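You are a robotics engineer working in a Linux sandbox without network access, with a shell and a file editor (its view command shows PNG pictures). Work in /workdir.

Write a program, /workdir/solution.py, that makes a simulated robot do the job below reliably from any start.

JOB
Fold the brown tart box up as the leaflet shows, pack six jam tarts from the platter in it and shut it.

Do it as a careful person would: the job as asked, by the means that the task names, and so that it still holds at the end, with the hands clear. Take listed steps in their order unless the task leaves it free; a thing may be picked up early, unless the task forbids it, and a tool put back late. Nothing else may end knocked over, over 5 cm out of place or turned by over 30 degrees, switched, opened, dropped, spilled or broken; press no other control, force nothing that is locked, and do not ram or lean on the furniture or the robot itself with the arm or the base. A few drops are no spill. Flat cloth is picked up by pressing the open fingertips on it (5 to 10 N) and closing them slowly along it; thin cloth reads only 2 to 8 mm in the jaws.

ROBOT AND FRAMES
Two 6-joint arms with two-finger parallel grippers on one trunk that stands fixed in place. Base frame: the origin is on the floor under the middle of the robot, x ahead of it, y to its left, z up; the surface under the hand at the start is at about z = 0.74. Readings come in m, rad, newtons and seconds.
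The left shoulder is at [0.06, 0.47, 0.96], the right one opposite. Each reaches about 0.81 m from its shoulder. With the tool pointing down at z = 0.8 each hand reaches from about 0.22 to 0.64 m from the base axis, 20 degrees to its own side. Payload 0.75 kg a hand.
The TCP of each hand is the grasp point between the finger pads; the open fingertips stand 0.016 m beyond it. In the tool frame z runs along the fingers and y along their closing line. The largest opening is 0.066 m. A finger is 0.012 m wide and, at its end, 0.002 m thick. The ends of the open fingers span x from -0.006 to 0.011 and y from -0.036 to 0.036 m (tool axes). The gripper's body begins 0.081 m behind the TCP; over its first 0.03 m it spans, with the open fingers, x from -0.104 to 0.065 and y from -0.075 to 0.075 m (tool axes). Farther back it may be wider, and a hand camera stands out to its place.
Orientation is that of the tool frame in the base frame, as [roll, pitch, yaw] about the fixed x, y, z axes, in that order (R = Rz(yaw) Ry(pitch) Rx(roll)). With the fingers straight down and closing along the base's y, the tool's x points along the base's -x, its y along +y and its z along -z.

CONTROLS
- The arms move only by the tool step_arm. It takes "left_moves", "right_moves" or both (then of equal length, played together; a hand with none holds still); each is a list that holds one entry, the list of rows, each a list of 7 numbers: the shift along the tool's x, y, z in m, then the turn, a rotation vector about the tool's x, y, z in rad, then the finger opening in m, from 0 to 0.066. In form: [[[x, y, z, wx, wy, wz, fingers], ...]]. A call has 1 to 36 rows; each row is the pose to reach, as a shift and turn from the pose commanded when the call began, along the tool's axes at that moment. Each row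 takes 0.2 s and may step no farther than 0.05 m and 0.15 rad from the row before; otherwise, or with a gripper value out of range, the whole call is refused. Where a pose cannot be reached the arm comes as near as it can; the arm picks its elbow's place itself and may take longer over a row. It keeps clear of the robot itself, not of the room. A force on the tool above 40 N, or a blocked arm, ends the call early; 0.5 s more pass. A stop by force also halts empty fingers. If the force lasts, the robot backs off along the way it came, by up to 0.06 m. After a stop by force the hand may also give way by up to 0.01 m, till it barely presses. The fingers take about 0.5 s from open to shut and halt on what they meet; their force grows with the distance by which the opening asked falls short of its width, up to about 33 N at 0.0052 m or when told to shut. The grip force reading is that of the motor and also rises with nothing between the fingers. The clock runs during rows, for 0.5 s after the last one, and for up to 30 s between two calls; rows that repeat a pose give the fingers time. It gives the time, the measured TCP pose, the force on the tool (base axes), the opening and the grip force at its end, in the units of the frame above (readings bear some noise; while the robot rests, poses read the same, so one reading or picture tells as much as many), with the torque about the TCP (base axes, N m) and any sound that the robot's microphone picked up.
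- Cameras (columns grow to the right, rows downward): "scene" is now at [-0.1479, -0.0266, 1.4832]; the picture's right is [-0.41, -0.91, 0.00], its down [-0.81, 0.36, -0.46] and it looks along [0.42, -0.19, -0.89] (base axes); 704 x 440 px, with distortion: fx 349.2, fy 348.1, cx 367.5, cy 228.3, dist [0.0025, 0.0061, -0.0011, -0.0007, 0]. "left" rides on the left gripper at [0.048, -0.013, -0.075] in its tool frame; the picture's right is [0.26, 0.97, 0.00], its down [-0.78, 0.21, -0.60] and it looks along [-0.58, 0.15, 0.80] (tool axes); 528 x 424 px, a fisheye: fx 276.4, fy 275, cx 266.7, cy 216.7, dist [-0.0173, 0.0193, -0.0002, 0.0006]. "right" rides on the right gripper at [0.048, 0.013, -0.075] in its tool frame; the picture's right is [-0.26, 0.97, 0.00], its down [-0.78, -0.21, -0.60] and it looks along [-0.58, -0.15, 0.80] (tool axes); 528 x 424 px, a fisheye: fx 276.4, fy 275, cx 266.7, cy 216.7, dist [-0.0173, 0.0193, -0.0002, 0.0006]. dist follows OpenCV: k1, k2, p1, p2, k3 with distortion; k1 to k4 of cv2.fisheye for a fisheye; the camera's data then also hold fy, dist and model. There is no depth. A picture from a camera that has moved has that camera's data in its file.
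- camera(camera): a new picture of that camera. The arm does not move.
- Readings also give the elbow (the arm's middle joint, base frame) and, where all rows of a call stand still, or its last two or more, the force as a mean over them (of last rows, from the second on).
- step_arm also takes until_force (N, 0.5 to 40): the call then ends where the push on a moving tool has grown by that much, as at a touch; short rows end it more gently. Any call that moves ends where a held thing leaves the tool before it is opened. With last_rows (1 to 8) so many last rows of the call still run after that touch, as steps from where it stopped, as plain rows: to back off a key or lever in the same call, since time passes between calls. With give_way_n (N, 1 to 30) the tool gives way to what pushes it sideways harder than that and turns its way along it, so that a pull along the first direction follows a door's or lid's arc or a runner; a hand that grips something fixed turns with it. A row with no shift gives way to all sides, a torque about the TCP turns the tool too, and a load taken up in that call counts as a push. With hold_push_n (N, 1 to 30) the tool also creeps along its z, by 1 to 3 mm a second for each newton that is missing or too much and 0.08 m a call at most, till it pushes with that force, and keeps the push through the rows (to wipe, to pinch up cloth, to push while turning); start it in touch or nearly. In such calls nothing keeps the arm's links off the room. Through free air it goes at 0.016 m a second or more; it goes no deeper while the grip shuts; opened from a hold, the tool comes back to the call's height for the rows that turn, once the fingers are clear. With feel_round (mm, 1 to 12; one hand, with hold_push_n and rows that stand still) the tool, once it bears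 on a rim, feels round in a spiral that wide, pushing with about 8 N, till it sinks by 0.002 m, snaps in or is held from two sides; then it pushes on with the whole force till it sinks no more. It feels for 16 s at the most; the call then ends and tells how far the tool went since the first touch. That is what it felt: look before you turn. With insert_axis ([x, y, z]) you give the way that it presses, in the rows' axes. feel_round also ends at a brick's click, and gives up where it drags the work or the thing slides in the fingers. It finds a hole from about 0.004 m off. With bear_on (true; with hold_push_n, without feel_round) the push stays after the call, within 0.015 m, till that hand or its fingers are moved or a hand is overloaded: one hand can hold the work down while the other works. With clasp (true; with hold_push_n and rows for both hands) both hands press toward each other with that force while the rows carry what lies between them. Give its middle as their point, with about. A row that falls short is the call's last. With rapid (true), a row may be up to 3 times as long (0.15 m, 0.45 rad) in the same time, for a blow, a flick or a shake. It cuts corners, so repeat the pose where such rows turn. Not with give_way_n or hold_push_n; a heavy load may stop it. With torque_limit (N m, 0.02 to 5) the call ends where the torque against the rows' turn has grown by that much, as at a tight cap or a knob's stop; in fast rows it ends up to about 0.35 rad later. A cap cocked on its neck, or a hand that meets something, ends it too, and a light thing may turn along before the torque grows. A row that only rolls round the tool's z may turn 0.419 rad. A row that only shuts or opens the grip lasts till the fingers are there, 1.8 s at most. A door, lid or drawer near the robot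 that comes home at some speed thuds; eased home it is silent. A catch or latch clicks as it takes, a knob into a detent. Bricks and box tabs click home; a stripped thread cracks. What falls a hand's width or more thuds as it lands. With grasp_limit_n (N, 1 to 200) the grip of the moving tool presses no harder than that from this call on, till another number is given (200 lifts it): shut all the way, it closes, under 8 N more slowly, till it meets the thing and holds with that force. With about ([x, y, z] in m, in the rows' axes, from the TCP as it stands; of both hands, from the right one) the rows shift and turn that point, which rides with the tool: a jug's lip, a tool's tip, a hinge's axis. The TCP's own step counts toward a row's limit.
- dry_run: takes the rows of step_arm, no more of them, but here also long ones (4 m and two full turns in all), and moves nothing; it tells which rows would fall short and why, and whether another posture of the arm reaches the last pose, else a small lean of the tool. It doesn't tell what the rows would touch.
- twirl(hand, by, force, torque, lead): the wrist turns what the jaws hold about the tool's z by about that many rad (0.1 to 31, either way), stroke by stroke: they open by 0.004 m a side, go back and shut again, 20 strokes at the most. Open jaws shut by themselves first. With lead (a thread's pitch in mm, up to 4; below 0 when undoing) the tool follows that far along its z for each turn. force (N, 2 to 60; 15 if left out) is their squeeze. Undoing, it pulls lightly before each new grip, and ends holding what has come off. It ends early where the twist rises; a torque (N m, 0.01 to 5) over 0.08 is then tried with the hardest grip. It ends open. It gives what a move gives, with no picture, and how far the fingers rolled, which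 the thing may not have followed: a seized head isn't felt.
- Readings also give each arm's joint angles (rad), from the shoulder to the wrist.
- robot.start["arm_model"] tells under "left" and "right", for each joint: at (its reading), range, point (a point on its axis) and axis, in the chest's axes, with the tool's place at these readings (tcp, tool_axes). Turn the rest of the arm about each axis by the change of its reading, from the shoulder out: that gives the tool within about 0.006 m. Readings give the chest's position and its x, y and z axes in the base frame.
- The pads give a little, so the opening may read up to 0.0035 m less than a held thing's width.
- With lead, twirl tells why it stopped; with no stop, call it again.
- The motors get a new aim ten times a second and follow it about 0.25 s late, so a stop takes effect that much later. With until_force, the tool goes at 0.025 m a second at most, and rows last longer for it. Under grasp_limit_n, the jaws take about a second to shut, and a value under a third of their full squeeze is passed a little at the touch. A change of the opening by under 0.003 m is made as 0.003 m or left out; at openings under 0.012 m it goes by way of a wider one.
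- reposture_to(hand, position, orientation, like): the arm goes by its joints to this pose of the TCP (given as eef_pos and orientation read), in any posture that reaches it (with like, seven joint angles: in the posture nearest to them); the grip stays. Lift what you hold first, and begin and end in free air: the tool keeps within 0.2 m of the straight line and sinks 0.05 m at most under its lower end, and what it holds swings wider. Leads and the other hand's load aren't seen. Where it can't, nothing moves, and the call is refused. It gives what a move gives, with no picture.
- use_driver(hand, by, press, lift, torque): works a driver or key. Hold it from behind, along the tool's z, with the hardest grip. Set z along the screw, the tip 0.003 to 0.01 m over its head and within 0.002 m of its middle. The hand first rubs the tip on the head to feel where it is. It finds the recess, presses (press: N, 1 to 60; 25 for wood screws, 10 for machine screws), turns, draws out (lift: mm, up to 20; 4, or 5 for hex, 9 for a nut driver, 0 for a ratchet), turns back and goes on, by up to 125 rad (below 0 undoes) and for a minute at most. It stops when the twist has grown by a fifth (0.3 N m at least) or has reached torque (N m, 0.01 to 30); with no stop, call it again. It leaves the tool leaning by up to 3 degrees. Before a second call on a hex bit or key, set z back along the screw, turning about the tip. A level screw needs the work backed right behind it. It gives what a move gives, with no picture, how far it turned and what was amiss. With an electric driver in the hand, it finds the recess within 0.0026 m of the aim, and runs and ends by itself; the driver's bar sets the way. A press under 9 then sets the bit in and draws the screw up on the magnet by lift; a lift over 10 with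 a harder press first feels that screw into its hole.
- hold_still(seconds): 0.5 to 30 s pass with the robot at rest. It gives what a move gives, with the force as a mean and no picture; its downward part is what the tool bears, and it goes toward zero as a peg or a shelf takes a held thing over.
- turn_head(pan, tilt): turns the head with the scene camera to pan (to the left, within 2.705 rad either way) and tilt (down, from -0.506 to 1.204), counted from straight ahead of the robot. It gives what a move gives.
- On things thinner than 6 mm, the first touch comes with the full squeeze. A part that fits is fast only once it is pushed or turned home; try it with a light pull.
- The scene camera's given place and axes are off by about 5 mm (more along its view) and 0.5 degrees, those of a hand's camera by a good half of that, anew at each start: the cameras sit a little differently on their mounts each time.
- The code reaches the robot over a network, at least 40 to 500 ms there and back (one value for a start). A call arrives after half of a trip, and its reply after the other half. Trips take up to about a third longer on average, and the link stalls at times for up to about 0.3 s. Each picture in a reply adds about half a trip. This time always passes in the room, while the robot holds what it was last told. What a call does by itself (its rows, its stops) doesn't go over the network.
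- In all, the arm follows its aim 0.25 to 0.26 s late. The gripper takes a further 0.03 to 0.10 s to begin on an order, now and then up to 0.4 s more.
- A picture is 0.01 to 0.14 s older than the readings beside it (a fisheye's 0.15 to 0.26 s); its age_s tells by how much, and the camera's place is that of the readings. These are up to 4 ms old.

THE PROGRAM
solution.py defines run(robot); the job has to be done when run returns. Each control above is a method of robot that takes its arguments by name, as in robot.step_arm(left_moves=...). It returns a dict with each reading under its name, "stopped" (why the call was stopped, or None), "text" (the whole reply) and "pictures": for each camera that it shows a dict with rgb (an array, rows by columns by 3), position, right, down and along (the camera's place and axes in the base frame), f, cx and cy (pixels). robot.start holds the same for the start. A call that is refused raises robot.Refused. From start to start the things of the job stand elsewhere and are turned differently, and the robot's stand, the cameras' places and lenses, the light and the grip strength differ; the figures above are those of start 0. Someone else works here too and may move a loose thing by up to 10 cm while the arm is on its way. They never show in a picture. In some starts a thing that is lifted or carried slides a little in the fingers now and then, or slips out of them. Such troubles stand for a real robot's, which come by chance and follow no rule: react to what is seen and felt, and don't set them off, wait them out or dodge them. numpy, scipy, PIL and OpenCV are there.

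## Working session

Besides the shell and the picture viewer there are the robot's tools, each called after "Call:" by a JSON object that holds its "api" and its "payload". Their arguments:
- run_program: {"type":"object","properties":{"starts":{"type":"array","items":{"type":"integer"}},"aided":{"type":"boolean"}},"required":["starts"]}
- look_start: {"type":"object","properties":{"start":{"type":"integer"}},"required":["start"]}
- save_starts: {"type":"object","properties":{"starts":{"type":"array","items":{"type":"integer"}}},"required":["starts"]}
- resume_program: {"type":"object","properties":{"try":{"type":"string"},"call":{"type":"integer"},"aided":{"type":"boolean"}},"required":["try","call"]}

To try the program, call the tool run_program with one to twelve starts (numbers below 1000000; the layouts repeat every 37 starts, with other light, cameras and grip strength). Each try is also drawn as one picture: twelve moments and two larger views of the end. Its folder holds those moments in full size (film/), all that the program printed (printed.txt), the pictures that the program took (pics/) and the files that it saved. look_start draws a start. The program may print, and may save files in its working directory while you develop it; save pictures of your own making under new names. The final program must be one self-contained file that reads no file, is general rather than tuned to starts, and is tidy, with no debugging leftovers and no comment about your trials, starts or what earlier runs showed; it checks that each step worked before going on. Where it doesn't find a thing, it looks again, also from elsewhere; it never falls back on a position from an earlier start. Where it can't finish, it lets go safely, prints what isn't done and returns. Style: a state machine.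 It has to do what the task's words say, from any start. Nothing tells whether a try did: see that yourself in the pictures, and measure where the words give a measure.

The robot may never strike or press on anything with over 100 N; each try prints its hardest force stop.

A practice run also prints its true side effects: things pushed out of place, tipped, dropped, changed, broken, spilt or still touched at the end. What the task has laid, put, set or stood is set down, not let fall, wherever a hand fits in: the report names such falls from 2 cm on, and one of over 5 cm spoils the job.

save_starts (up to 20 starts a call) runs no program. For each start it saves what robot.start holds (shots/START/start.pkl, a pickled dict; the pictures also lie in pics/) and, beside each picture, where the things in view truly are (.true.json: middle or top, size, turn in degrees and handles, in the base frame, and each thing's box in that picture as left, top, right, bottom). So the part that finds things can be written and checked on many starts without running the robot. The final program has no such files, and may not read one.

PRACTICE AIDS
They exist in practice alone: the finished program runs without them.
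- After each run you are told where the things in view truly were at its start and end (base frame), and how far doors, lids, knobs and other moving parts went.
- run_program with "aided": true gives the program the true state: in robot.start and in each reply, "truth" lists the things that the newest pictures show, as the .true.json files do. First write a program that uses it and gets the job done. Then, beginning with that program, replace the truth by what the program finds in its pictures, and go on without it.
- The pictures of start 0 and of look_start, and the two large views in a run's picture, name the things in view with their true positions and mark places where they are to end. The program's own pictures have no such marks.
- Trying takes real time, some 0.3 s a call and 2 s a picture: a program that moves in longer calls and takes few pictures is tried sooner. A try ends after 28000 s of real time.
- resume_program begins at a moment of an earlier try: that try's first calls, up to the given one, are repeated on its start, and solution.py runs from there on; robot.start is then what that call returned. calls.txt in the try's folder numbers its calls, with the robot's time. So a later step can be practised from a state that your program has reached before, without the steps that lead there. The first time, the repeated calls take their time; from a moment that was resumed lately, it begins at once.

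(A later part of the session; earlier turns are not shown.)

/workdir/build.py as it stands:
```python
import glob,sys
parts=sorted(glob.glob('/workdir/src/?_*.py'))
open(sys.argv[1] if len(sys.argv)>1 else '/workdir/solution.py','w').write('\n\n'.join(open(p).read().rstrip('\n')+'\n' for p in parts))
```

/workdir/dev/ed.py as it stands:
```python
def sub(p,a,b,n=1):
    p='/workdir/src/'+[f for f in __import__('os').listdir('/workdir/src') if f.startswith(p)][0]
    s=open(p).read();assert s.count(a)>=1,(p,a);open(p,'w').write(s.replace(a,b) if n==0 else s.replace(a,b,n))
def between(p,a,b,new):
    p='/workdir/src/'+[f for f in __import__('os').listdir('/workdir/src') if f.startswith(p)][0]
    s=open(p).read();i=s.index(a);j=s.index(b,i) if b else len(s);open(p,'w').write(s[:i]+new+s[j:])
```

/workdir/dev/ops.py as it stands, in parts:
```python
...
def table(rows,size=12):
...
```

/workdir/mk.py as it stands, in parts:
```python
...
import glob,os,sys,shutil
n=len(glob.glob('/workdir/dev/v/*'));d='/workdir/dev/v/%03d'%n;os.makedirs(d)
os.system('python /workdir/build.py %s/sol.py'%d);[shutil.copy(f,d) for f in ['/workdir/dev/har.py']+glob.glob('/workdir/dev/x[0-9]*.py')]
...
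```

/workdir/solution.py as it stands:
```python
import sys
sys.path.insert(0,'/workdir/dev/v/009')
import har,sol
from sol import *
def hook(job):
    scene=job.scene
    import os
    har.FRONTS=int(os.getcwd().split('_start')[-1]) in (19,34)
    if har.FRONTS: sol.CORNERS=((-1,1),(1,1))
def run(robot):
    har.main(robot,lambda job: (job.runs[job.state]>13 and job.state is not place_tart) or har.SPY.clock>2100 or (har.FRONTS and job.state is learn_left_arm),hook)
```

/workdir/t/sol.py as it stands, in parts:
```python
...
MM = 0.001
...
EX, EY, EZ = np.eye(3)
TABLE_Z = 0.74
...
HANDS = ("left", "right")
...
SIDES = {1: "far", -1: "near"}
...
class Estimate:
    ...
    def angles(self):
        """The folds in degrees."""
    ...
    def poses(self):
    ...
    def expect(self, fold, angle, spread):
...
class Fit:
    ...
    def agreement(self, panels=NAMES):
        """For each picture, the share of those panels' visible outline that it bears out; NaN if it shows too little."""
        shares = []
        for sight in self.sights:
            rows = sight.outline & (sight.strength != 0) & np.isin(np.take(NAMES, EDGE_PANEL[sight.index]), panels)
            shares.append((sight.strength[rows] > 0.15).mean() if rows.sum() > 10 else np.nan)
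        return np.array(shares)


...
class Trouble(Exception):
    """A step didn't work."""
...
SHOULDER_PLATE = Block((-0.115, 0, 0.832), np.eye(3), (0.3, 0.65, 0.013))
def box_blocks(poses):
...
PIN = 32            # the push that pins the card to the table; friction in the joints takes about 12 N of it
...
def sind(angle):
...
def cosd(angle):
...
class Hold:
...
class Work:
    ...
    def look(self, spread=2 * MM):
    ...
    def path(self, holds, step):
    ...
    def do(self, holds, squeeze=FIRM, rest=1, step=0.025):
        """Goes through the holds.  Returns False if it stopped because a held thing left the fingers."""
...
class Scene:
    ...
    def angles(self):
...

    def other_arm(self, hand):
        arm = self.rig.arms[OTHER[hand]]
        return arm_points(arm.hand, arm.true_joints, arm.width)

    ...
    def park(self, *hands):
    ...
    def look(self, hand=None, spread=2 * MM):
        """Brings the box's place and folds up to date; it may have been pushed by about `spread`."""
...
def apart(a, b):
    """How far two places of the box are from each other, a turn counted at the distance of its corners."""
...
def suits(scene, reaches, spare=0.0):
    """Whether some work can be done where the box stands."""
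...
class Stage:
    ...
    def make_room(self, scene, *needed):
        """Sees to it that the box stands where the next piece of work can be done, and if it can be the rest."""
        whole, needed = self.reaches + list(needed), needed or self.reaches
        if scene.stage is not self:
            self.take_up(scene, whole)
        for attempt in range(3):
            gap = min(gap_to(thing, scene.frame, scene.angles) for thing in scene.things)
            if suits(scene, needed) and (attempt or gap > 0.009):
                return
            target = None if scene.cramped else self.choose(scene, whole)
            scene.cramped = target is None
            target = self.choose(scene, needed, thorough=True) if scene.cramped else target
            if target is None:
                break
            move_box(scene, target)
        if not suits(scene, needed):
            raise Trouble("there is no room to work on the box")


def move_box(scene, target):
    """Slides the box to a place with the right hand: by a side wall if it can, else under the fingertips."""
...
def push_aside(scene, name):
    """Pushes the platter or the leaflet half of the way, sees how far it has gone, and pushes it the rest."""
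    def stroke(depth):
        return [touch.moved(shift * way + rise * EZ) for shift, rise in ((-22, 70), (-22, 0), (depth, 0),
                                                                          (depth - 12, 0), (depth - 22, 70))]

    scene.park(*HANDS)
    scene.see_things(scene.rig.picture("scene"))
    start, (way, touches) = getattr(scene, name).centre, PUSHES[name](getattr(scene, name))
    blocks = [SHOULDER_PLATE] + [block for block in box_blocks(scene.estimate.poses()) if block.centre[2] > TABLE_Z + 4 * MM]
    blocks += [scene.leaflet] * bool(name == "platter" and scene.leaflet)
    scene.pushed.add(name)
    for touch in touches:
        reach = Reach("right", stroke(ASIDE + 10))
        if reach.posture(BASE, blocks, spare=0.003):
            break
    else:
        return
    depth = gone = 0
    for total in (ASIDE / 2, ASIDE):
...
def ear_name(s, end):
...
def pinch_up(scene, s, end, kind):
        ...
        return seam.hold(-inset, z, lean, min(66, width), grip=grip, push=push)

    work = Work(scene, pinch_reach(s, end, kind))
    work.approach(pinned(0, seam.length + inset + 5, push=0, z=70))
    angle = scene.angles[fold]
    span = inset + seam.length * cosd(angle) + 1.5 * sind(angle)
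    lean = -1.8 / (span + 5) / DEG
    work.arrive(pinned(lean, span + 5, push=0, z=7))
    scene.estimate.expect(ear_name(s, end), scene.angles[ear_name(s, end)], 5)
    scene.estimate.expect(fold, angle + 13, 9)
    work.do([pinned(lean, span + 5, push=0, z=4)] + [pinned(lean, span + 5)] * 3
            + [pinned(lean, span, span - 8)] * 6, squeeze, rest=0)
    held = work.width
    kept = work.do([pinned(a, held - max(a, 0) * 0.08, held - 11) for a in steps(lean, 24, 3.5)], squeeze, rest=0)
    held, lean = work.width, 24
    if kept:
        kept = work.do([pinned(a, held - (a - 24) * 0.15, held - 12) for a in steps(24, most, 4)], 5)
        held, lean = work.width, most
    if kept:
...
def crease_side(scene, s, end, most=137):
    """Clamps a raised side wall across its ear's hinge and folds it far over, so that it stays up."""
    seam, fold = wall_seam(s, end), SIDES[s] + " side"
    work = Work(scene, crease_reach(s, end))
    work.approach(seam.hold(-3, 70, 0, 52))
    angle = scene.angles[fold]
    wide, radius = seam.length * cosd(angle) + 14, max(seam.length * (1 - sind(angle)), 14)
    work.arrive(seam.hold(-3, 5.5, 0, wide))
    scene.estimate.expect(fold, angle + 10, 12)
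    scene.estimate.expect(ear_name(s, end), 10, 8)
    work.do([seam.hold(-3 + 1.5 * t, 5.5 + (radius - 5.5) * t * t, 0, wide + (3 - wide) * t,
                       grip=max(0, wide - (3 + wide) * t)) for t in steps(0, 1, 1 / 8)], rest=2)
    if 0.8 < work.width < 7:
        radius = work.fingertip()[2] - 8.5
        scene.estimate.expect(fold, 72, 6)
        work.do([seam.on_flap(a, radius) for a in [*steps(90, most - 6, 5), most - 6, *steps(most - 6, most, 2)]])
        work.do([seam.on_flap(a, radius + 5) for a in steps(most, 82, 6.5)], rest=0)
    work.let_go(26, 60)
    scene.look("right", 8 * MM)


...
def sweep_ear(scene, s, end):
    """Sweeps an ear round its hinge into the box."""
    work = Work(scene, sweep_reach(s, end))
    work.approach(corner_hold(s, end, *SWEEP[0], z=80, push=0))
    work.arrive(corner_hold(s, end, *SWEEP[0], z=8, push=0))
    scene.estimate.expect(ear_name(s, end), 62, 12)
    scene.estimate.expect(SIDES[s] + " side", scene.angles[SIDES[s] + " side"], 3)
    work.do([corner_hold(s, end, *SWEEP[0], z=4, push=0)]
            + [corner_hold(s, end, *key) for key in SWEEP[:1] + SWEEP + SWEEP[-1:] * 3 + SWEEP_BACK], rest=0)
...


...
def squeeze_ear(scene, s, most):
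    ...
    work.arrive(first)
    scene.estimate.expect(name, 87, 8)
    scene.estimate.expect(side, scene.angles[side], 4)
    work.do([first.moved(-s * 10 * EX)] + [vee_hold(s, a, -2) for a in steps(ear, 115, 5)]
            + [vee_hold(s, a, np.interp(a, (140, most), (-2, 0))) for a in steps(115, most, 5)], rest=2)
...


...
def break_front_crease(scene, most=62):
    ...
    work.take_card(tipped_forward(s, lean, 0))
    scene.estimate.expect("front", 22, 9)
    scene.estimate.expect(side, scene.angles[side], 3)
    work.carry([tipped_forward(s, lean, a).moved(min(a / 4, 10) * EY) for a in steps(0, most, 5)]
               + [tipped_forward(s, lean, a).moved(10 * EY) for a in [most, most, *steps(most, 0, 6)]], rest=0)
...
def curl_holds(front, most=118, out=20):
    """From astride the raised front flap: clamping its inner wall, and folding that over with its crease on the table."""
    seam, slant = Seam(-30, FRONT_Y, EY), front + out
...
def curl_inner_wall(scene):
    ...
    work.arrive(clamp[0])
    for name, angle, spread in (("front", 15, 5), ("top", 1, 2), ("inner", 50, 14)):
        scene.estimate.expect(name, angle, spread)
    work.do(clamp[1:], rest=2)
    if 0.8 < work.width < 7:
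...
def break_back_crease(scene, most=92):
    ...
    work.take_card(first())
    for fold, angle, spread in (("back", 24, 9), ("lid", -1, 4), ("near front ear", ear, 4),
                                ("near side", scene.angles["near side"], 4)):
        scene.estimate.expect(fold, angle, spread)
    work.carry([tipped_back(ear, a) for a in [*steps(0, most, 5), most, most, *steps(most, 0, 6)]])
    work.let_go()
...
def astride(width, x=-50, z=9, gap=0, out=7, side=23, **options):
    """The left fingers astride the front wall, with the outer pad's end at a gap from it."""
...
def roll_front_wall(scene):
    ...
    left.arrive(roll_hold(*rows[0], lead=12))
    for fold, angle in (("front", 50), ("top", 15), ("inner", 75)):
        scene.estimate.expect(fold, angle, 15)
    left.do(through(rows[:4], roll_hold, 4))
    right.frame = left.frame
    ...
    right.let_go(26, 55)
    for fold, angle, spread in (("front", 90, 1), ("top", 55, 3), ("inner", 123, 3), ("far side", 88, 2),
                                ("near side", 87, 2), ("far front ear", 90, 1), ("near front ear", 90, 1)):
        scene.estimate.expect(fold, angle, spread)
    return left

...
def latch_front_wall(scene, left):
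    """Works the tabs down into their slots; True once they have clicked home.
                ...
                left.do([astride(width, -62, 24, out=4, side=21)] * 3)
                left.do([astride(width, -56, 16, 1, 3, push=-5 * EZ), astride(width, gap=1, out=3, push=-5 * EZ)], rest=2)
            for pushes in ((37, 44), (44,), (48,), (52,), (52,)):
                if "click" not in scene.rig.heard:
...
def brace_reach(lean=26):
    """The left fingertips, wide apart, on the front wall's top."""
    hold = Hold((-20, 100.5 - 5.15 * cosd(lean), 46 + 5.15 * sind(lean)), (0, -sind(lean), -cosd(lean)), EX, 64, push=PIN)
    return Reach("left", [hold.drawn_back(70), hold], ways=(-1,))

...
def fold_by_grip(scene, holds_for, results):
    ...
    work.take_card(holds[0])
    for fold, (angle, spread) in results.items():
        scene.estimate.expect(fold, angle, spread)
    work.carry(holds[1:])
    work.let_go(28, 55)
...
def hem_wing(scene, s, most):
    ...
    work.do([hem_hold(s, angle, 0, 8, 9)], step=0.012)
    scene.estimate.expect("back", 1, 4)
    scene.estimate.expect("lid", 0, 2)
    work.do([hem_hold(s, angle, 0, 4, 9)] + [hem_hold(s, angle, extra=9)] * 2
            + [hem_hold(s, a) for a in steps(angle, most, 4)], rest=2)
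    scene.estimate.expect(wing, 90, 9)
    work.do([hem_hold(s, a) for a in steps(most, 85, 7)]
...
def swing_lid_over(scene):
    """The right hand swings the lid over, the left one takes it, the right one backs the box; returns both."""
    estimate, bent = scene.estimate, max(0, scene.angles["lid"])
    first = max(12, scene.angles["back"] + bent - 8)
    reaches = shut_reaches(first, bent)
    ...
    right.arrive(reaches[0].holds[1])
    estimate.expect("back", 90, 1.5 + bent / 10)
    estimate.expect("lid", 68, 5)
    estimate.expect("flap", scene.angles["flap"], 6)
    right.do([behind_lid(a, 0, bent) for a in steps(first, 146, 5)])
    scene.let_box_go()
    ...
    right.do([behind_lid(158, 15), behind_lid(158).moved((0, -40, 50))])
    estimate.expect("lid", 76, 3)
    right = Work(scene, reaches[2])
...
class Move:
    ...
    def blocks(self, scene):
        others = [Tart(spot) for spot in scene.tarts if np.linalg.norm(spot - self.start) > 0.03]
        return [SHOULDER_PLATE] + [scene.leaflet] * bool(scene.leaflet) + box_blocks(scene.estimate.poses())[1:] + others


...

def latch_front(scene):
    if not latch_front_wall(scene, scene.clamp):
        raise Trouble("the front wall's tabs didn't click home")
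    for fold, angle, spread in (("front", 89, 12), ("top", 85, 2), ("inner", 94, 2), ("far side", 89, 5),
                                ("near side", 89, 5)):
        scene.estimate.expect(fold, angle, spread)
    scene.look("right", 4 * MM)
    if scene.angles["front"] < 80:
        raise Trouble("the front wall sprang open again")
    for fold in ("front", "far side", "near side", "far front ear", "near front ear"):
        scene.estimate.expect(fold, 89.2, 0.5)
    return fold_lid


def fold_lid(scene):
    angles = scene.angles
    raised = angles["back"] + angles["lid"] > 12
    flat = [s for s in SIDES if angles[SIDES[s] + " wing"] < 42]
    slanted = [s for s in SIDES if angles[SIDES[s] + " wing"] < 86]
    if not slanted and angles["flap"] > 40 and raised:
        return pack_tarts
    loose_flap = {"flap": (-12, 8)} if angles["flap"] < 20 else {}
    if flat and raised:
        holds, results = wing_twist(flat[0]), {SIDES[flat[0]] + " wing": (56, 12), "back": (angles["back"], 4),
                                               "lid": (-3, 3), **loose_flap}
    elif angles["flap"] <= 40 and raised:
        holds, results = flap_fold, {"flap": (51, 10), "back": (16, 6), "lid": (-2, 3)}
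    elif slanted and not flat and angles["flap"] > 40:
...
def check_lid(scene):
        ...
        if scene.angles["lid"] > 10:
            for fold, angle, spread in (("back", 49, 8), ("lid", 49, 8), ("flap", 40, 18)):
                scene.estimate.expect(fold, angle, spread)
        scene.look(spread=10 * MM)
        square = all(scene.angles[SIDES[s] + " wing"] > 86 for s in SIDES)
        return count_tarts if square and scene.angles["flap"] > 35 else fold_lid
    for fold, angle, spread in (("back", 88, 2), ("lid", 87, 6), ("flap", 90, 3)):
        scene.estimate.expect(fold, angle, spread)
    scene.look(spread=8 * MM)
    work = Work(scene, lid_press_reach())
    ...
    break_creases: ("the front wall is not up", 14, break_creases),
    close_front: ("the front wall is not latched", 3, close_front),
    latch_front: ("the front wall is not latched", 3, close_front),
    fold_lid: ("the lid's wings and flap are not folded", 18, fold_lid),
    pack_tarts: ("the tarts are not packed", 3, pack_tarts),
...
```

```bash
cd /workdir/dev; cat > /tmp/e.py <<'E'
import sys;sys.path.insert(0,'/workdir/dev')
from ed import *
between('o','def latch_front(scene):','def fold_lid(scene):','''def latch_front(scene):
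    if not latch_front_wall(scene, scene.clamp):
        raise Trouble("the front wall's tabs didn't click home")
    scene.expect({"front": (89, 12), "top": (85, 2), "inner": (94, 2), "far side": (89, 5), "near side": (89, 5)})
    scene.look("right", 4 * MM)
    return check_front


def review_front(scene):
    """Sees how the front wall stands after the hands have had to let go of it."""
    scene.park(*HANDS)
    scene.expect({"front": (66, 14), "top": (45, 20), "inner": (85, 14), "far side": (78, 7), "near side": (78, 7),
                  "far front ear": (75, 8), "near front ear": (75, 8)})
    scene.look()
    return check_front


def check_front(scene):
    """With the hands off it, the front wall stays upright only if its tabs are in their slots."""
    if scene.angles["front"] < 80:
        return break_creases
    square = dict.fromkeys(("front", "far side", "near side", "far front ear", "near front ear"), (89.2, 0.5))
    scene.expect({**square, "top": (85, 2), "inner": (94, 2)})
    return fold_lid


''')
sub('o','''    close_front: ("the front wall is not latched", 3, close_front),
    latch_front: ("the front wall is not latched", 3, close_front),
''','''    close_front: ("the front wall is not latched", 4, break_creases),
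    latch_front: ("the front wall is not latched", 4, review_front),
    review_front: ("the front wall may not be latched", 5, review_front),
    check_front: ("the front wall may not be latched", 5, review_front),
''')
sub('i','''    def other_arm(self, hand):''','''    def expect(self, folds):
        """Takes note of the angle that each of some folds is about to have, and by how much it may differ."""
        for fold, (angle, spread) in folds.items():
            self.estimate.expect(fold, angle, spread)

    def other_arm(self, hand):''')
sub('o','''            for fold, angle, spread in (("back", 49, 8), ("lid", 49, 8), ("flap", 40, 18)):
                scene.estimate.expect(fold, angle, spread)
''','''            scene.expect({"back": (49, 8), "lid": (49, 8), "flap": (40, 18)})
''')
sub('o','''    for fold, angle, spread in (("back", 88, 2), ("lid", 87, 6), ("flap", 90, 3)):
        scene.estimate.expect(fold, angle, spread)
''','''    scene.expect({"back": (88, 2), "lid": (87, 6), "flap": (90, 3)})
''')
sub('m','''    for fold, (angle, spread) in results.items():
        scene.estimate.expect(fold, angle, spread)
''','''    scene.expect(results)
''')
sub('m','''    scene.estimate.expect("back", 1, 4)
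    scene.estimate.expect("lid", 0, 2)
''','''    scene.expect({"back": (1, 4), "lid": (0, 2)})
''')
sub('m','scene.estimate.expect(wing, 90, 9)','scene.expect({wing: (90, 9)})')
sub('m','''    estimate, bent = scene.estimate, max(0, scene.angles["lid"])
''','''    bent = max(0, scene.angles["lid"])
''')
sub('m','''    estimate.expect("back", 90, 1.5 + bent / 10)
    estimate.expect("lid", 68, 5)
    estimate.expect("flap", scene.angles["flap"], 6)
''','''    scene.expect({"back": (90, 1.5 + bent / 10), "lid": (68, 5), "flap": (scene.angles["flap"], 6)})
''')
sub('m','    estimate.expect("lid", 76, 3)','    scene.expect({"lid": (76, 3)})')
sub('l','''    for fold, angle in (("front", 50), ("top", 15), ("inner", 75)):
        scene.estimate.expect(fold, angle, 15)
''','''    scene.expect({"front": (50, 15), "top": (15, 15), "inner": (75, 15)})
''')
sub('l','''    for fold, angle, spread in (("front", 90, 1), ("top", 55, 3), ("inner", 123, 3), ("far side", 88, 2),
                                ("near side", 87, 2), ("far front ear", 90, 1), ("near front ear", 90, 1)):
        scene.estimate.expect(fold, angle, spread)
''','''    scene.expect({"front": (90, 1), "top": (55, 3), "inner": (123, 3), "far side": (88, 2), "near side": (87, 2),
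                  "far front ear": (90, 1), "near front ear": (90, 1)})
''')
sub('k','''    scene.estimate.expect(ear_name(s, end), scene.angles[ear_name(s, end)], 5)
    scene.estimate.expect(fold, angle + 13, 9)
''','''    scene.expect({ear_name(s, end): (scene.angles[ear_name(s, end)], 5), fold: (angle + 13, 9)})
''')
sub('k','''    scene.estimate.expect(fold, angle + 10, 12)
    scene.estimate.expect(ear_name(s, end), 10, 8)
''','''    scene.expect({fold: (angle + 10, 12), ear_name(s, end): (10, 8)})
''')
sub('k','scene.estimate.expect(fold, 72, 6)','scene.expect({fold: (72, 6)})')
sub('k','''    scene.estimate.expect(ear_name(s, end), 62, 12)
    scene.estimate.expect(SIDES[s] + " side", scene.angles[SIDES[s] + " side"], 3)
''','''    scene.expect({ear_name(s, end): (62, 12), SIDES[s] + " side": (scene.angles[SIDES[s] + " side"], 3)})
''')
sub('k','''    scene.estimate.expect(name, 87, 8)
    scene.estimate.expect(side, scene.angles[side], 4)
''','''    scene.expect({name: (87, 8), side: (scene.angles[side], 4)})
''')
sub('k','''    scene.estimate.expect("front", 22, 9)
    scene.estimate.expect(side, scene.angles[side], 3)
''','''    scene.expect({"front": (22, 9), side: (scene.angles[side], 3)})
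''')
sub('k','''    for name, angle, spread in (("front", 15, 5), ("top", 1, 2), ("inner", 50, 14)):
        scene.estimate.expect(name, angle, spread)
''','''    scene.expect({"front": (15, 5), "top": (1, 2), "inner": (50, 14)})
''')
sub('k','''    for fold, angle, spread in (("back", 24, 9), ("lid", -1, 4), ("near front ear", ear, 4),
                                ("near side", scene.angles["near side"], 4)):
        scene.estimate.expect(fold, angle, spread)
''','''    scene.expect({"back": (24, 9), "lid": (-1, 4), "near front ear": (ear, 4),
                  "near side": (scene.angles["near side"], 4)})
''')
sub('j','''    blocks = [SHOULDER_PLATE] + [block for block in box_blocks(scene.estimate.poses()) if block.centre[2] > TABLE_Z + 4 * MM]
    blocks += [scene.leaflet] * bool(name == "platter" and scene.leaflet)
''','''    blocks = [block for block in box_blocks(scene.estimate.poses()) if block.centre[2] > TABLE_Z + 4 * MM]
    blocks += [SHOULDER_PLATE] + [scene.leaflet] * bool(name == "platter" and scene.leaflet)
''')
E
python /tmp/e.py; cd ..; grep -n "estimate.expect" src/*.py; python build.py /tmp/sol.py; awk 'length>120{print FILENAME":"FNR": "length}' src/*.py; cd t; (timeout 500 python mock.py "[33,30,19]" > /tmp/m0.txt &) ; sleep 2; timeout 500 python mock.py "[0,12,13,5,6]"; sleep 20; cat /tmp/m0.txt
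```

```text
src/i_scene.py:52:            self.estimate.expect(fold, angle, spread)
src/i_scene.py:152:                estimate.expect(fold, estimate.angles[fold], max(estimate.doubt(fold), REFOLD.get(fold, 12)))
src/e_estimate.py:302: 121
src/k_tray.py:213: 122
src/l_front.py:167: 122
src/m_lid.py:8: 122
src/n_tarts.py:86: 121
0 ok clock 1219 cpu 45 pics 192 tartmoves 9 learn_(290,-254,0) learn_(290,-254,0) raise_(290,-254,0) raise_(290,-254,0) raise_(290,-254,0) raise_(290,-254,0) raise_(290,-254,0) PUSHl[40.  1.] PUSHp[ 0. 40.] raise_(410,-240,-6) fold_e(380,-225,-1) break_(410,-275,-3) break_(395,-190,-15) fold_l(375,-155,-0)
12 ok clock 1046 cpu 18 pics 160 tartmoves 9 learn_(351,-302,-34) raise_(395,-225,4) break_(425,-275,-3) break_(410,-205,-15) fold_l(390,-155,-0)
13 ok clock 1064 cpu 19 pics 157 tartmoves 9 raise_(410,-255,-6) break_(425,-275,-3) PUSHp[ 0. 40.] break_(425,-190,-10) fold_l(405,-155,-0)
5 ok clock 989 cpu 15 pics 158 tartmoves 7 raise_(425,-210,-6) break_(425,-275,-3) break_(425,-190,-10) fold_l(405,-155,-0)
6 ok clock 996 cpu 18 pics 162 tartmoves 7 learn_(389,-242,10) raise_(425,-210,-6) break_(425,-275,-3) break_(410,-205,-15) fold_l(405,-155,-0)
33 ok clock 1226 cpu 77 pics 178 tartmoves 9 PUSHl[40. -4.] PUSHp[ 0. 40.] raise_(410,-225,-11) fold_e(395,-210,-11) fold_e(380,-210,-16) break_(350,-260,-3) close_(386,-190,-14) fold_l(405,-155,-0) fold_l(405,-155,-5) fold_l(375,-155,-5)
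30 ok clock 1028 cpu 18 pics 155 tartmoves 8 raise_(425,-255,-6) break_(425,-275,-3) PUSHp[ 0. 40.] break_(425,-190,-5) fold_l(405,-155,-0)
19 ok clock 970 cpu 17 pics 162 tartmoves 6 learn_(352,-247,-4) raise_(425,-225,-6) break_(425,-275,-3) break_(425,-190,-15) fold_l(405,-155,-0)
```

```bash
cd /workdir/dev; cat > /tmp/e.py <<'E'
import sys;sys.path.insert(0,'/workdir/dev')
from ed import *
sub('j','''            if target is None:
                break
            move_box(scene, target)
        if not suits''','''            if target is None or apart(target, scene.estimate.place) < 0.005 and suits(scene, needed):
                break
            move_box(scene, target)
        if not suits''')
sub('e','''"""For each picture, the share of those panels' visible outline that it bears out; NaN if it shows too little."""''','''"""For each picture, the share of the panels' outline that it bears out; NaN if it shows too little."""''')
sub('k','''"""From astride the raised front flap: clamping its inner wall, and folding that over with its crease on the table."""''','''"""From astride the raised front flap: clamping its inner wall and folding that over on the table."""''')
sub('l','''                left.do([astride(width, -56, 16, 1, 3, push=-5 * EZ), astride(width, gap=1, out=3, push=-5 * EZ)], rest=2)
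''','''                left.do([astride(width, x, z, 1, 3, push=-5 * EZ) for x, z in ((-56, 16), (-50, 9))], rest=2)
''')
sub('m','''    hold = Hold((-20, 100.5 - 5.15 * cosd(lean), 46 + 5.15 * sind(lean)), (0, -sind(lean), -cosd(lean)), EX, 64, push=PIN)
''','''    point = (-20, 100.5 - 5.15 * cosd(lean), 46 + 5.15 * sind(lean))
    hold = Hold(point, (0, -sind(lean), -cosd(lean)), EX, 64, push=PIN)
''')
sub('n','''        return [SHOULDER_PLATE] + [scene.leaflet] * bool(scene.leaflet) + box_blocks(scene.estimate.poses())[1:] + others
''','''        walls = box_blocks(scene.estimate.poses())[1:]
        return [SHOULDER_PLATE] + [scene.leaflet] * bool(scene.leaflet) + walls + others
''')
E
python /tmp/e.py; cd ..; python build.py; awk 'length>120' solution.py; python -m pyflakes solution.py 2>&1 | head; python -c "import solution"
```

```text
python3.13: No module named pyflakes
```

Call:
{"api": "run_program", "payload": {"starts": [1]}}

```text
start 1: the program ran to its end; ended at 1367 s after 750 calls; force stops 0; side effects: none; picture: runs/146_start1/film.png
truly, at the start (base frame, m): brown tart box middle [0.371, -0.089, 0.741], turned 180.0 degrees; jam tart middle [0.399, 0.244, 0.761], turned 151.0 degrees; brown tart box inside top [0.371, -0.091, 0.743], turned 180.0 degrees; jam tart middle [0.421, 0.16, 0.761], turned -172.0 degrees; jam tart middle [0.511, 0.187, 0.761], turned 111.0 degrees; jam tart middle [0.59, 0.213, 0.761], turned 153.0 degrees; jam tart middle [0.57, 0.294, 0.761], turned 141.0 degrees; jam tart middle [0.482, 0.27, 0.761], turned 128.0 degrees; platter middle [0.496, 0.228, 0.745], turned 107.0 degrees; brown tart box right side middle [0.253, -0.089, 0.741], turned to 0.0 degrees (shut 90.0, open 0.0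); brown tart box right front ear middle [0.254, 0.037, 0.741], turned to 0.0 degrees (shut 90.0, open 0.0); brown tart box front wall middle [0.372, 0.034, 0.741], turned to -0.0 degrees (shut 90.0, open 0.0); brown tart box inner wall middle [0.372, 0.084, 0.741], turned to 0.0 degrees (shut 90.0, open 0.0); brown tart box wall top middle [0.372, 0.059, 0.741], turned to 0.0 degrees (shut 90.0, open 0.0); brown tart box right back ear middle [0.253, -0.211, 0.741], turned to 0.0 degrees (shut 90.0, open 0.0); brown tart box back wall middle [0.371, -0.212, 0.741], turned to -0.0 degrees (shut 90.0, open 0.0)
truly, at the end (base frame, m): brown tart box inside top [0.401, -0.155, 0.743], turned 180.0 degrees; brown tart box back wall middle [0.401, -0.256, 0.763], turned to 87.2 degrees (shut 90.0, open 0.0); brown tart box lid middle [0.401, -0.161, 0.781], turned to 94.7 degrees (shut 90.0, open 0.0); brown tart box right lid wing middle [0.31, -0.157, 0.764], turned to 90.6 degrees (shut 90.0, open 0.0); brown tart box right side middle [0.305, -0.153, 0.763], turned to 89.4 degrees (shut 90.0, open 0.0)
truly, parts that move: brown tart box right side turns from 90 (shut) to 0 (open) degrees: 0 at the start, -0.1 to 134.6 on the way, 89.4 at the end; brown tart box right front ear turns from 90 (shut) to 0 (open) degrees: 0 at the start, -0.5 to 91 on the way, 89.5 at the end; brown tart box front wall turns from 90 (shut) to 0 (open) degrees: -0 at the start, -0 to 90.6 on the way, 89.3 at the end; brown tart box inner wall turns from 90 (shut) to 0 (open) degrees: 0 at the start, 0 to 127.3 on the way, 92.9 at the end; brown tart box wall top turns from 90 (shut) to 0 (open) degrees: 0 at the start, 0 to 86.4 on the way, 86.3 at the end; brown tart box right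 back ear turns from 90 (shut) to 0 (open) degrees: 0 at the start, 0 to 166.6 on the way, 88.9 at the end; brown tart box back wall turns from 90 (shut) to 0 (open) degrees: -0 at the start, -0.4 to 90.6 on the way, 87.2 at the end; brown tart box left side turns from 90 (shut) to 0 (open) degrees: 0 at the start, -0.1 to 135.5 on the way, 89.4 at the end
Trying again, as the right hand lost its hold.
```

View /workdir/runs/146_start1/film.png

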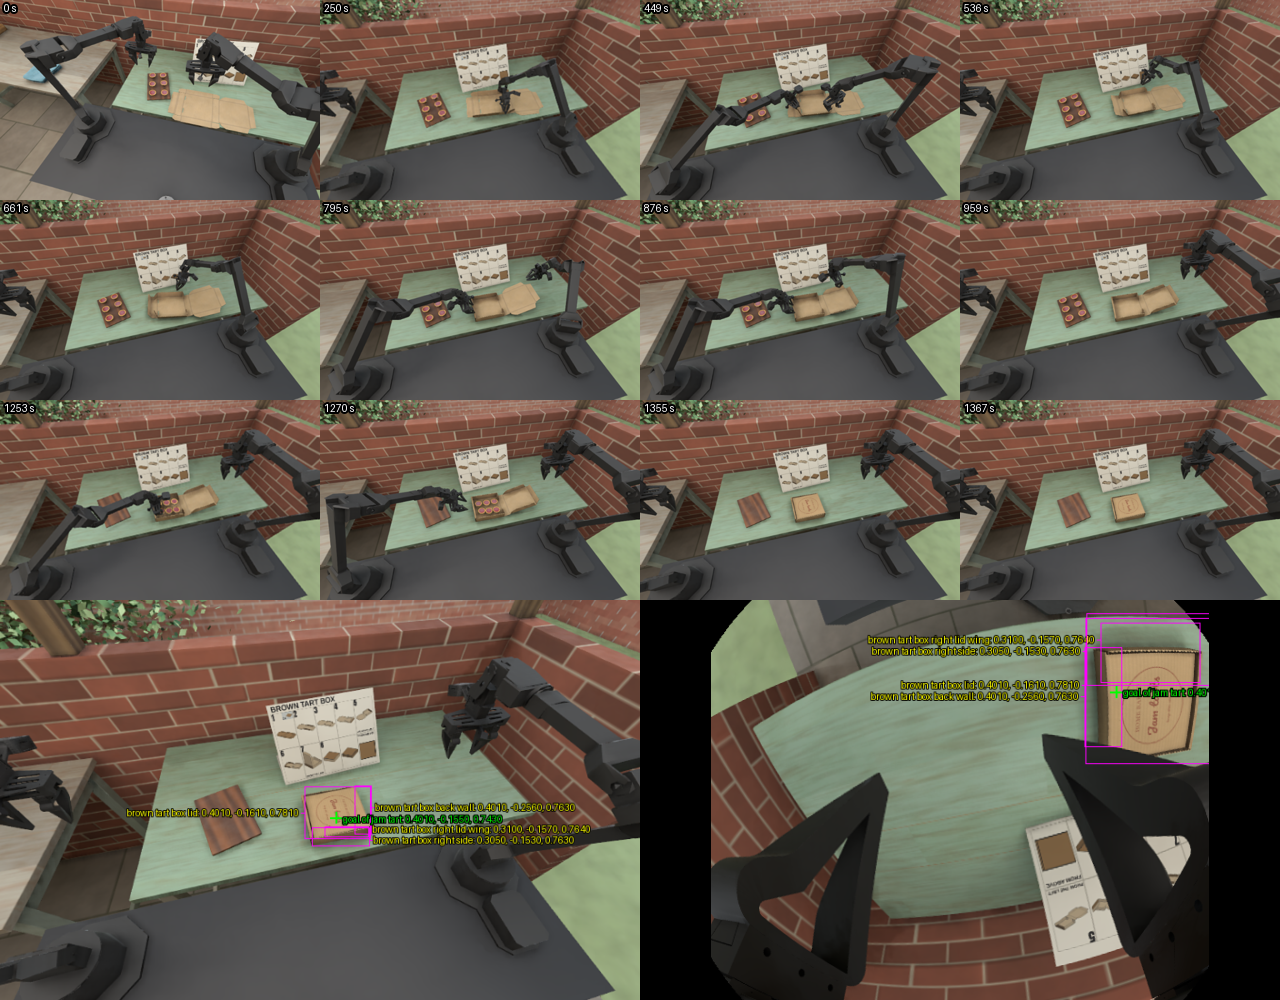

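```bash
cd /workdir; cp solution.py dev/fallback_146.py; cat runs/146_start1/printed.txt; grep -n "left the\|stopped" runs/146_start1/calls.txt | head
```

```text
Trying again, as the right hand lost its hold.
```

```bash
cd /workdir; python mk.py "(job.runs[job.state]>13 and job.state is not place_tart) or har.SPY.clock>2100"
```

```text
/workdir/dev/v/010
```

Call:
{"api": "run_program", "payload": {"starts": [2,4,6,7,8,10,11,12,13,19,33,34], "aided": true}}

```text
start 2: the program ran to its end; ended at 757 s after 532 calls; force stops 2, the hardest at 44 N; side effects: none; picture: runs/147_start2/film.png
truly, at the start (base frame, m): brown tart box middle [0.364, -0.248, 0.741], turned -178.0 degrees; jam tart middle [0.324, 0.174, 0.761], turned 148.0 degrees; brown tart box inside top [0.364, -0.249, 0.743], turned -178.0 degrees; jam tart middle [0.498, 0.214, 0.761], turned 138.0 degrees; jam tart middle [0.432, 0.111, 0.761], turned 108.0 degrees; jam tart middle [0.513, 0.132, 0.761], turned 150.0 degrees; jam tart middle [0.408, 0.195, 0.761], turned 125.0 degrees; jam tart middle [0.341, 0.089, 0.761], turned -176.0 degrees; brown tart box wall top middle [0.358, -0.1, 0.741], turned to 0.0 degrees (shut 90.0, open 0.0); brown tart box front wall middle [0.359, -0.124, 0.741], turned to -0.0 degrees (shut 90.0, open 0.0); brown tart box inner wall middle [0.357, -0.075, 0.741], turned to 0.0 degrees (shut 90.0, open 0.0); brown tart box right front ear middle [0.241, -0.127, 0.741], turned to 0.0 degrees (shut 90.0, open 0.0); brown tart box left front ear middle [0.477, -0.117, 0.741], turned to 0.0 degrees (shut 90.0, open 0.0); brown tart box right side middle [0.246, -0.253, 0.741], turned to 0.0 degrees (shut 90.0, open 0.0);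 platter middle [0.419, 0.152, 0.745], turned 104.0 degrees; brown tart box left side middle [0.482, -0.243, 0.741], turned to 0.0 degrees (shut 90.0, open 0.0)
truly, at the end (base frame, m): brown tart box middle [0.404, -0.279, 0.742], turned 179.0 degrees; jam tart middle [0.324, 0.174, 0.761], turned 148.0 degrees; brown tart box inside top [0.404, -0.281, 0.743], turned 179.0 degrees; jam tart middle [0.498, 0.214, 0.761], turned 138.0 degrees; jam tart middle [0.432, 0.111, 0.761], turned 108.0 degrees; jam tart middle [0.513, 0.132, 0.761], turned 150.0 degrees; jam tart middle [0.408, 0.195, 0.761], turned 125.0 degrees; jam tart middle [0.341, 0.089, 0.761], turned -176.0 degrees; brown tart box right front ear middle [0.291, -0.151, 0.752], turned to -1.2 degrees (shut 90.0, open 0.0); brown tart box right side middle [0.289, -0.277, 0.752], turned to 29.8 degrees (shut 90.0, open 0.0); brown tart box front wall middle [0.407, -0.156, 0.742], turned to 0.0 degrees (shut 90.0, open 0.0); brown tart box wall top middle [0.407, -0.131, 0.742], turned to 0.1 degrees (shut 90.0, open 0.0); brown tart box right back ear middle [0.297, -0.388, 0.77], turned to 58.1 degrees (shut 90.0, open 0.0); brown tart box inner wall middle [0.408, -0.107, 0.742], turned to 0.1 degrees (shut 90.0, open 0.0); brown tart box left front ear middle [0.49, -0.17, 0.771], turned to 63.0 degrees (shut 90.0, open 0.0); brown tart box back wall middle [0.402, -0.402, 0.742], turned to -0.0 degrees (shut 90.0, open 0.0)
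truly, parts that move: brown tart box wall top turns from 90 (shut) to 0 (open) degrees: 0 at the start, 0 to 0.1 on the way, 0.1 at the end; brown tart box front wall turns from 90 (shut) to 0 (open) degrees: -0 at the start, -0 to 1.1 on the way, 0 at the end; brown tart box inner wall turns from 90 (shut) to 0 (open) degrees: 0 at the start, 0 to 0.1 on the way, 0.1 at the end; brown tart box right front ear turns from 90 (shut) to 0 (open) degrees: 0 at the start, -1.5 to 0 on the way, -1.2 at the end; brown tart box left front ear turns from 90 (shut) to 0 (open) degrees: 0 at the start, 0 to 63.4 on the way, 63 at the end; brown tart box right side turns from 90 (shut) to 0 (open) degrees: 0 at the start, 0 to 128.9 on the way, 29.8 at the end; brown tart box left side turns from 90 (shut) to 0 (open) degrees: 0 at the start, -0.1 to 129.8 on the way, 66.1 at the end; brown tart box back wall turns from 90 (shut) to 0 (open) degrees: -0 at the start, -0.3 to 0.4 on the way, -0 at the end
Trying again, as the right hand was stopped (stopped in row 24 (right hand): the force on the tool passed its limit at 44 N (the readings are from after the stop); the commanded pose is now the measured one).
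Trying again, as the right hand was stopped (stopped in row 27 (right hand): the force on the tool passed its limit at 42 N (the readings are from after the stop); the commanded pose is now the measured one).
Trying again, as the right hand missed the card.
Trying again, as the right hand missed the card.
Trying again, as the right hand missed the card.
Trying again, as the right hand missed the card.
Trying again, as the right hand missed the card.
Trying again, as the right hand missed the card.
Trying again, as the right hand missed the card.
Trying again, as the right hand missed the card.
Trying again, as the right hand missed the card.
Trying again, as the right hand missed the card.
Trying again, as the right hand missed the card.
Trying again, as the right hand missed the card.
Trying again, as the right hand missed the card.
Trying again, as the right hand missed the card.

start 4: the program ran to its end; ended at 1273 s after 649 calls; force stops 0; side effects: none; picture: runs/147_start4/film.png
truly, at the start (base frame, m): brown tart box middle [0.413, -0.037, 0.741], turned 155.0 degrees; jam tart middle [0.37, 0.235, 0.761], turned 78.0 degrees; brown tart box inside top [0.413, -0.039, 0.743], turned 155.0 degrees; jam tart middle [0.308, 0.343, 0.761], turned 118.0 degrees; jam tart middle [0.391, 0.32, 0.761], turned 95.0 degrees; jam tart middle [0.451, 0.213, 0.761], turned 120.0 degrees; jam tart middle [0.281, 0.261, 0.761], turned 155.0 degrees; jam tart middle [0.478, 0.292, 0.761], turned 108.0 degrees; brown tart box right side middle [0.306, 0.012, 0.741], turned to 0.0 degrees (shut 90.0, open 0.0); brown tart box right back ear middle [0.255, -0.099, 0.741], turned to 0.0 degrees (shut 90.0, open 0.0); brown tart box right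 front ear middle [0.359, 0.126, 0.741], turned to 0.0 degrees (shut 90.0, open 0.0); platter middle [0.38, 0.277, 0.745], turned 74.0 degrees; brown tart box back wall middle [0.361, -0.149, 0.741], turned to 0.0 degrees (shut 90.0, open 0.0); brown tart box front wall middle [0.465, 0.075, 0.741], turned to -0.0 degrees (shut 90.0, open 0.0); brown tart box wall top middle [0.476, 0.097, 0.741], turned to 0.0 degrees (shut 90.0, open 0.0); brown tart box inner wall middle [0.486, 0.119, 0.741], turned to 0.0 degrees (shut 90.0, open 0.0)
truly, at the end (base frame, m): brown tart box inside top [0.398, -0.155, 0.743], turned 179.0 degrees; platter middle [0.38, 0.277, 0.745], turned 74.0 degrees; brown tart box back wall middle [0.397, -0.256, 0.763], turned to 87.2 degrees (shut 90.0, open 0.0); brown tart box lid middle [0.398, -0.16, 0.781], turned to 94.7 degrees (shut 90.0, open 0.0); brown tart box right lid wing middle [0.307, -0.156, 0.764], turned to 91.6 degrees (shut 90.0, open 0.0); brown tart box right side middle [0.301, -0.151, 0.763], turned to 89.4 degrees (shut 90.0, open 0.0)
truly, parts that move: brown tart box right side turns from 90 (shut) to 0 (open) degrees: 0 at the start, -0.1 to 134.9 on the way, 89.4 at the end; brown tart box right back ear turns from 90 (shut) to 0 (open) degrees: 0 at the start, -0.2 to 162.5 on the way, 88.9 at the end; brown tart box right front ear turns from 90 (shut) to 0 (open) degrees: 0 at the start, -0.7 to 91.1 on the way, 89.5 at the end; brown tart box back wall turns from 90 (shut) to 0 (open) degrees: 0 at the start, -0.3 to 90.6 on the way, 87.2 at the end; brown tart box front wall turns from 90 (shut) to 0 (open) degrees: -0 at the start, -0 to 90.6 on the way, 89.4 at the end; brown tart box wall top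 turns from 90 (shut) to 0 (open) degrees: 0 at the start, 0 to 81.1 on the way, 80.1 at the end; brown tart box inner wall turns from 90 (shut) to 0 (open) degrees: 0 at the start, 0 to 127.9 on the way, 98.9 at the end; brown tart box right lid wing turns from 90 (shut) to 0 (open) degrees: 0 at the start, 0 to 172 on the way, 91.6 at the end

start 6: the program ran to its end; ended at 766 s after 443 calls; force stops 0; side effects: none; picture: runs/147_start6/film.png
truly, at the start (base frame, m): brown tart box middle [0.374, -0.242, 0.741], turned -170.0 degrees; jam tart middle [0.372, 0.052, 0.761], turned -72.0 degrees; brown tart box inside top [0.375, -0.243, 0.743], turned -170.0 degrees; jam tart middle [0.289, 0.142, 0.761], turned -46.0 degrees; jam tart middle [0.466, 0.135, 0.761], turned -12.0 degrees; jam tart middle [0.373, 0.14, 0.761], turned -88.0 degrees; jam tart middle [0.458, 0.048, 0.761], turned -48.0 degrees; jam tart middle [0.281, 0.06, 0.761], turned -58.0 degrees; platter middle [0.373, 0.097, 0.745], turned -93.0 degrees; brown tart box right front ear middle [0.237, -0.137, 0.741], turned to 0.0 degrees (shut 90.0, open 0.0); brown tart box wall top middle [0.35, -0.095, 0.741], turned to 0.0 degrees (shut 90.0, open 0.0); brown tart box inner wall middle [0.346, -0.071, 0.741], turned to 0.0 degrees (shut 90.0, open 0.0); brown tart box front wall middle [0.354, -0.12, 0.741], turned to -0.0 degrees (shut 90.0, open 0.0); brown tart box right side middle [0.258, -0.261, 0.741], turned to 0.0 degrees (shut 90.0, open 0.0); brown tart box left front ear middle [0.47, -0.098, 0.741], turned to 0.0 degrees (shut 90.0, open 0.0); brown tart box left side middle [0.491, -0.222, 0.741], turned to 0.0 degrees (shut 90.0, open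 0.0)
truly, at the end (base frame, m): brown tart box middle [0.434, -0.28, 0.742], turned 180.0 degrees; jam tart middle [0.373, 0.053, 0.761], turned -71.0 degrees; brown tart box inside top [0.434, -0.282, 0.743], turned 180.0 degrees; jam tart middle [0.289, 0.143, 0.761], turned -46.0 degrees; jam tart middle [0.466, 0.137, 0.761], turned -12.0 degrees; jam tart middle [0.373, 0.141, 0.761], turned -88.0 degrees; jam tart middle [0.459, 0.051, 0.761], turned -48.0 degrees; jam tart middle [0.281, 0.06, 0.761], turned -58.0 degrees; brown tart box inner wall middle [0.434, -0.123, 0.773], turned to 56.5 degrees (shut 90.0, open 0.0); brown tart box right front ear middle [0.353, -0.17, 0.77], turned to 64.9 degrees (shut 90.0, open 0.0); brown tart box wall top middle [0.434, -0.133, 0.752], turned to 1.4 degrees (shut 90.0, open 0.0); brown tart box front wall middle [0.434, -0.157, 0.746], turned to 12.8 degrees (shut 90.0, open 0.0); brown tart box left front ear middle [0.517, -0.169, 0.771], turned to 62.8 degrees (shut 90.0, open 0.0); brown tart box right side middle [0.33, -0.28, 0.762], turned to 69.4 degrees (shut 90.0, open 0.0); brown tart box left side middle [0.539, -0.28, 0.761], turned to 66.3 degrees (shut 90.0, open 0.0); brown tart box right back ear middle [0.353, -0.379, 0.77], turned to 87.1 degrees (shut 90.0, open 0.0)
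truly, parts that move: brown tart box right front ear turns from 90 (shut) to 0 (open) degrees: 0 at the start, -0.2 to 65.3 on the way, 64.9 at the end; brown tart box wall top turns from 90 (shut) to 0 (open) degrees: 0 at the start, 0 to 13.4 on the way, 1.4 at the end; brown tart box inner wall turns from 90 (shut) to 0 (open) degrees: 0 at the start, 0 to 89.1 on the way, 56.5 at the end; brown tart box front wall turns from 90 (shut) to 0 (open) degrees: -0 at the start, -0 to 18.6 on the way, 12.8 at the end; brown tart box right side turns from 90 (shut) to 0 (open) degrees: 0 at the start, 0 to 134.4 on the way, 69.4 at the end; brown tart box left front ear turns from 90 (shut) to 0 (open) degrees: 0 at the start, -1.2 to 63.4 on the way, 62.8 at the end; brown tart box left side turns from 90 (shut) to 0 (open) degrees: 0 at the start, 0 to 135.3 on the way, 66.3 at the end; brown tart box right lid wing turns from 90 (shut) to 0 (open) degrees: 0 at the start, 0 to 0.1 on the way, 0.1 at the end

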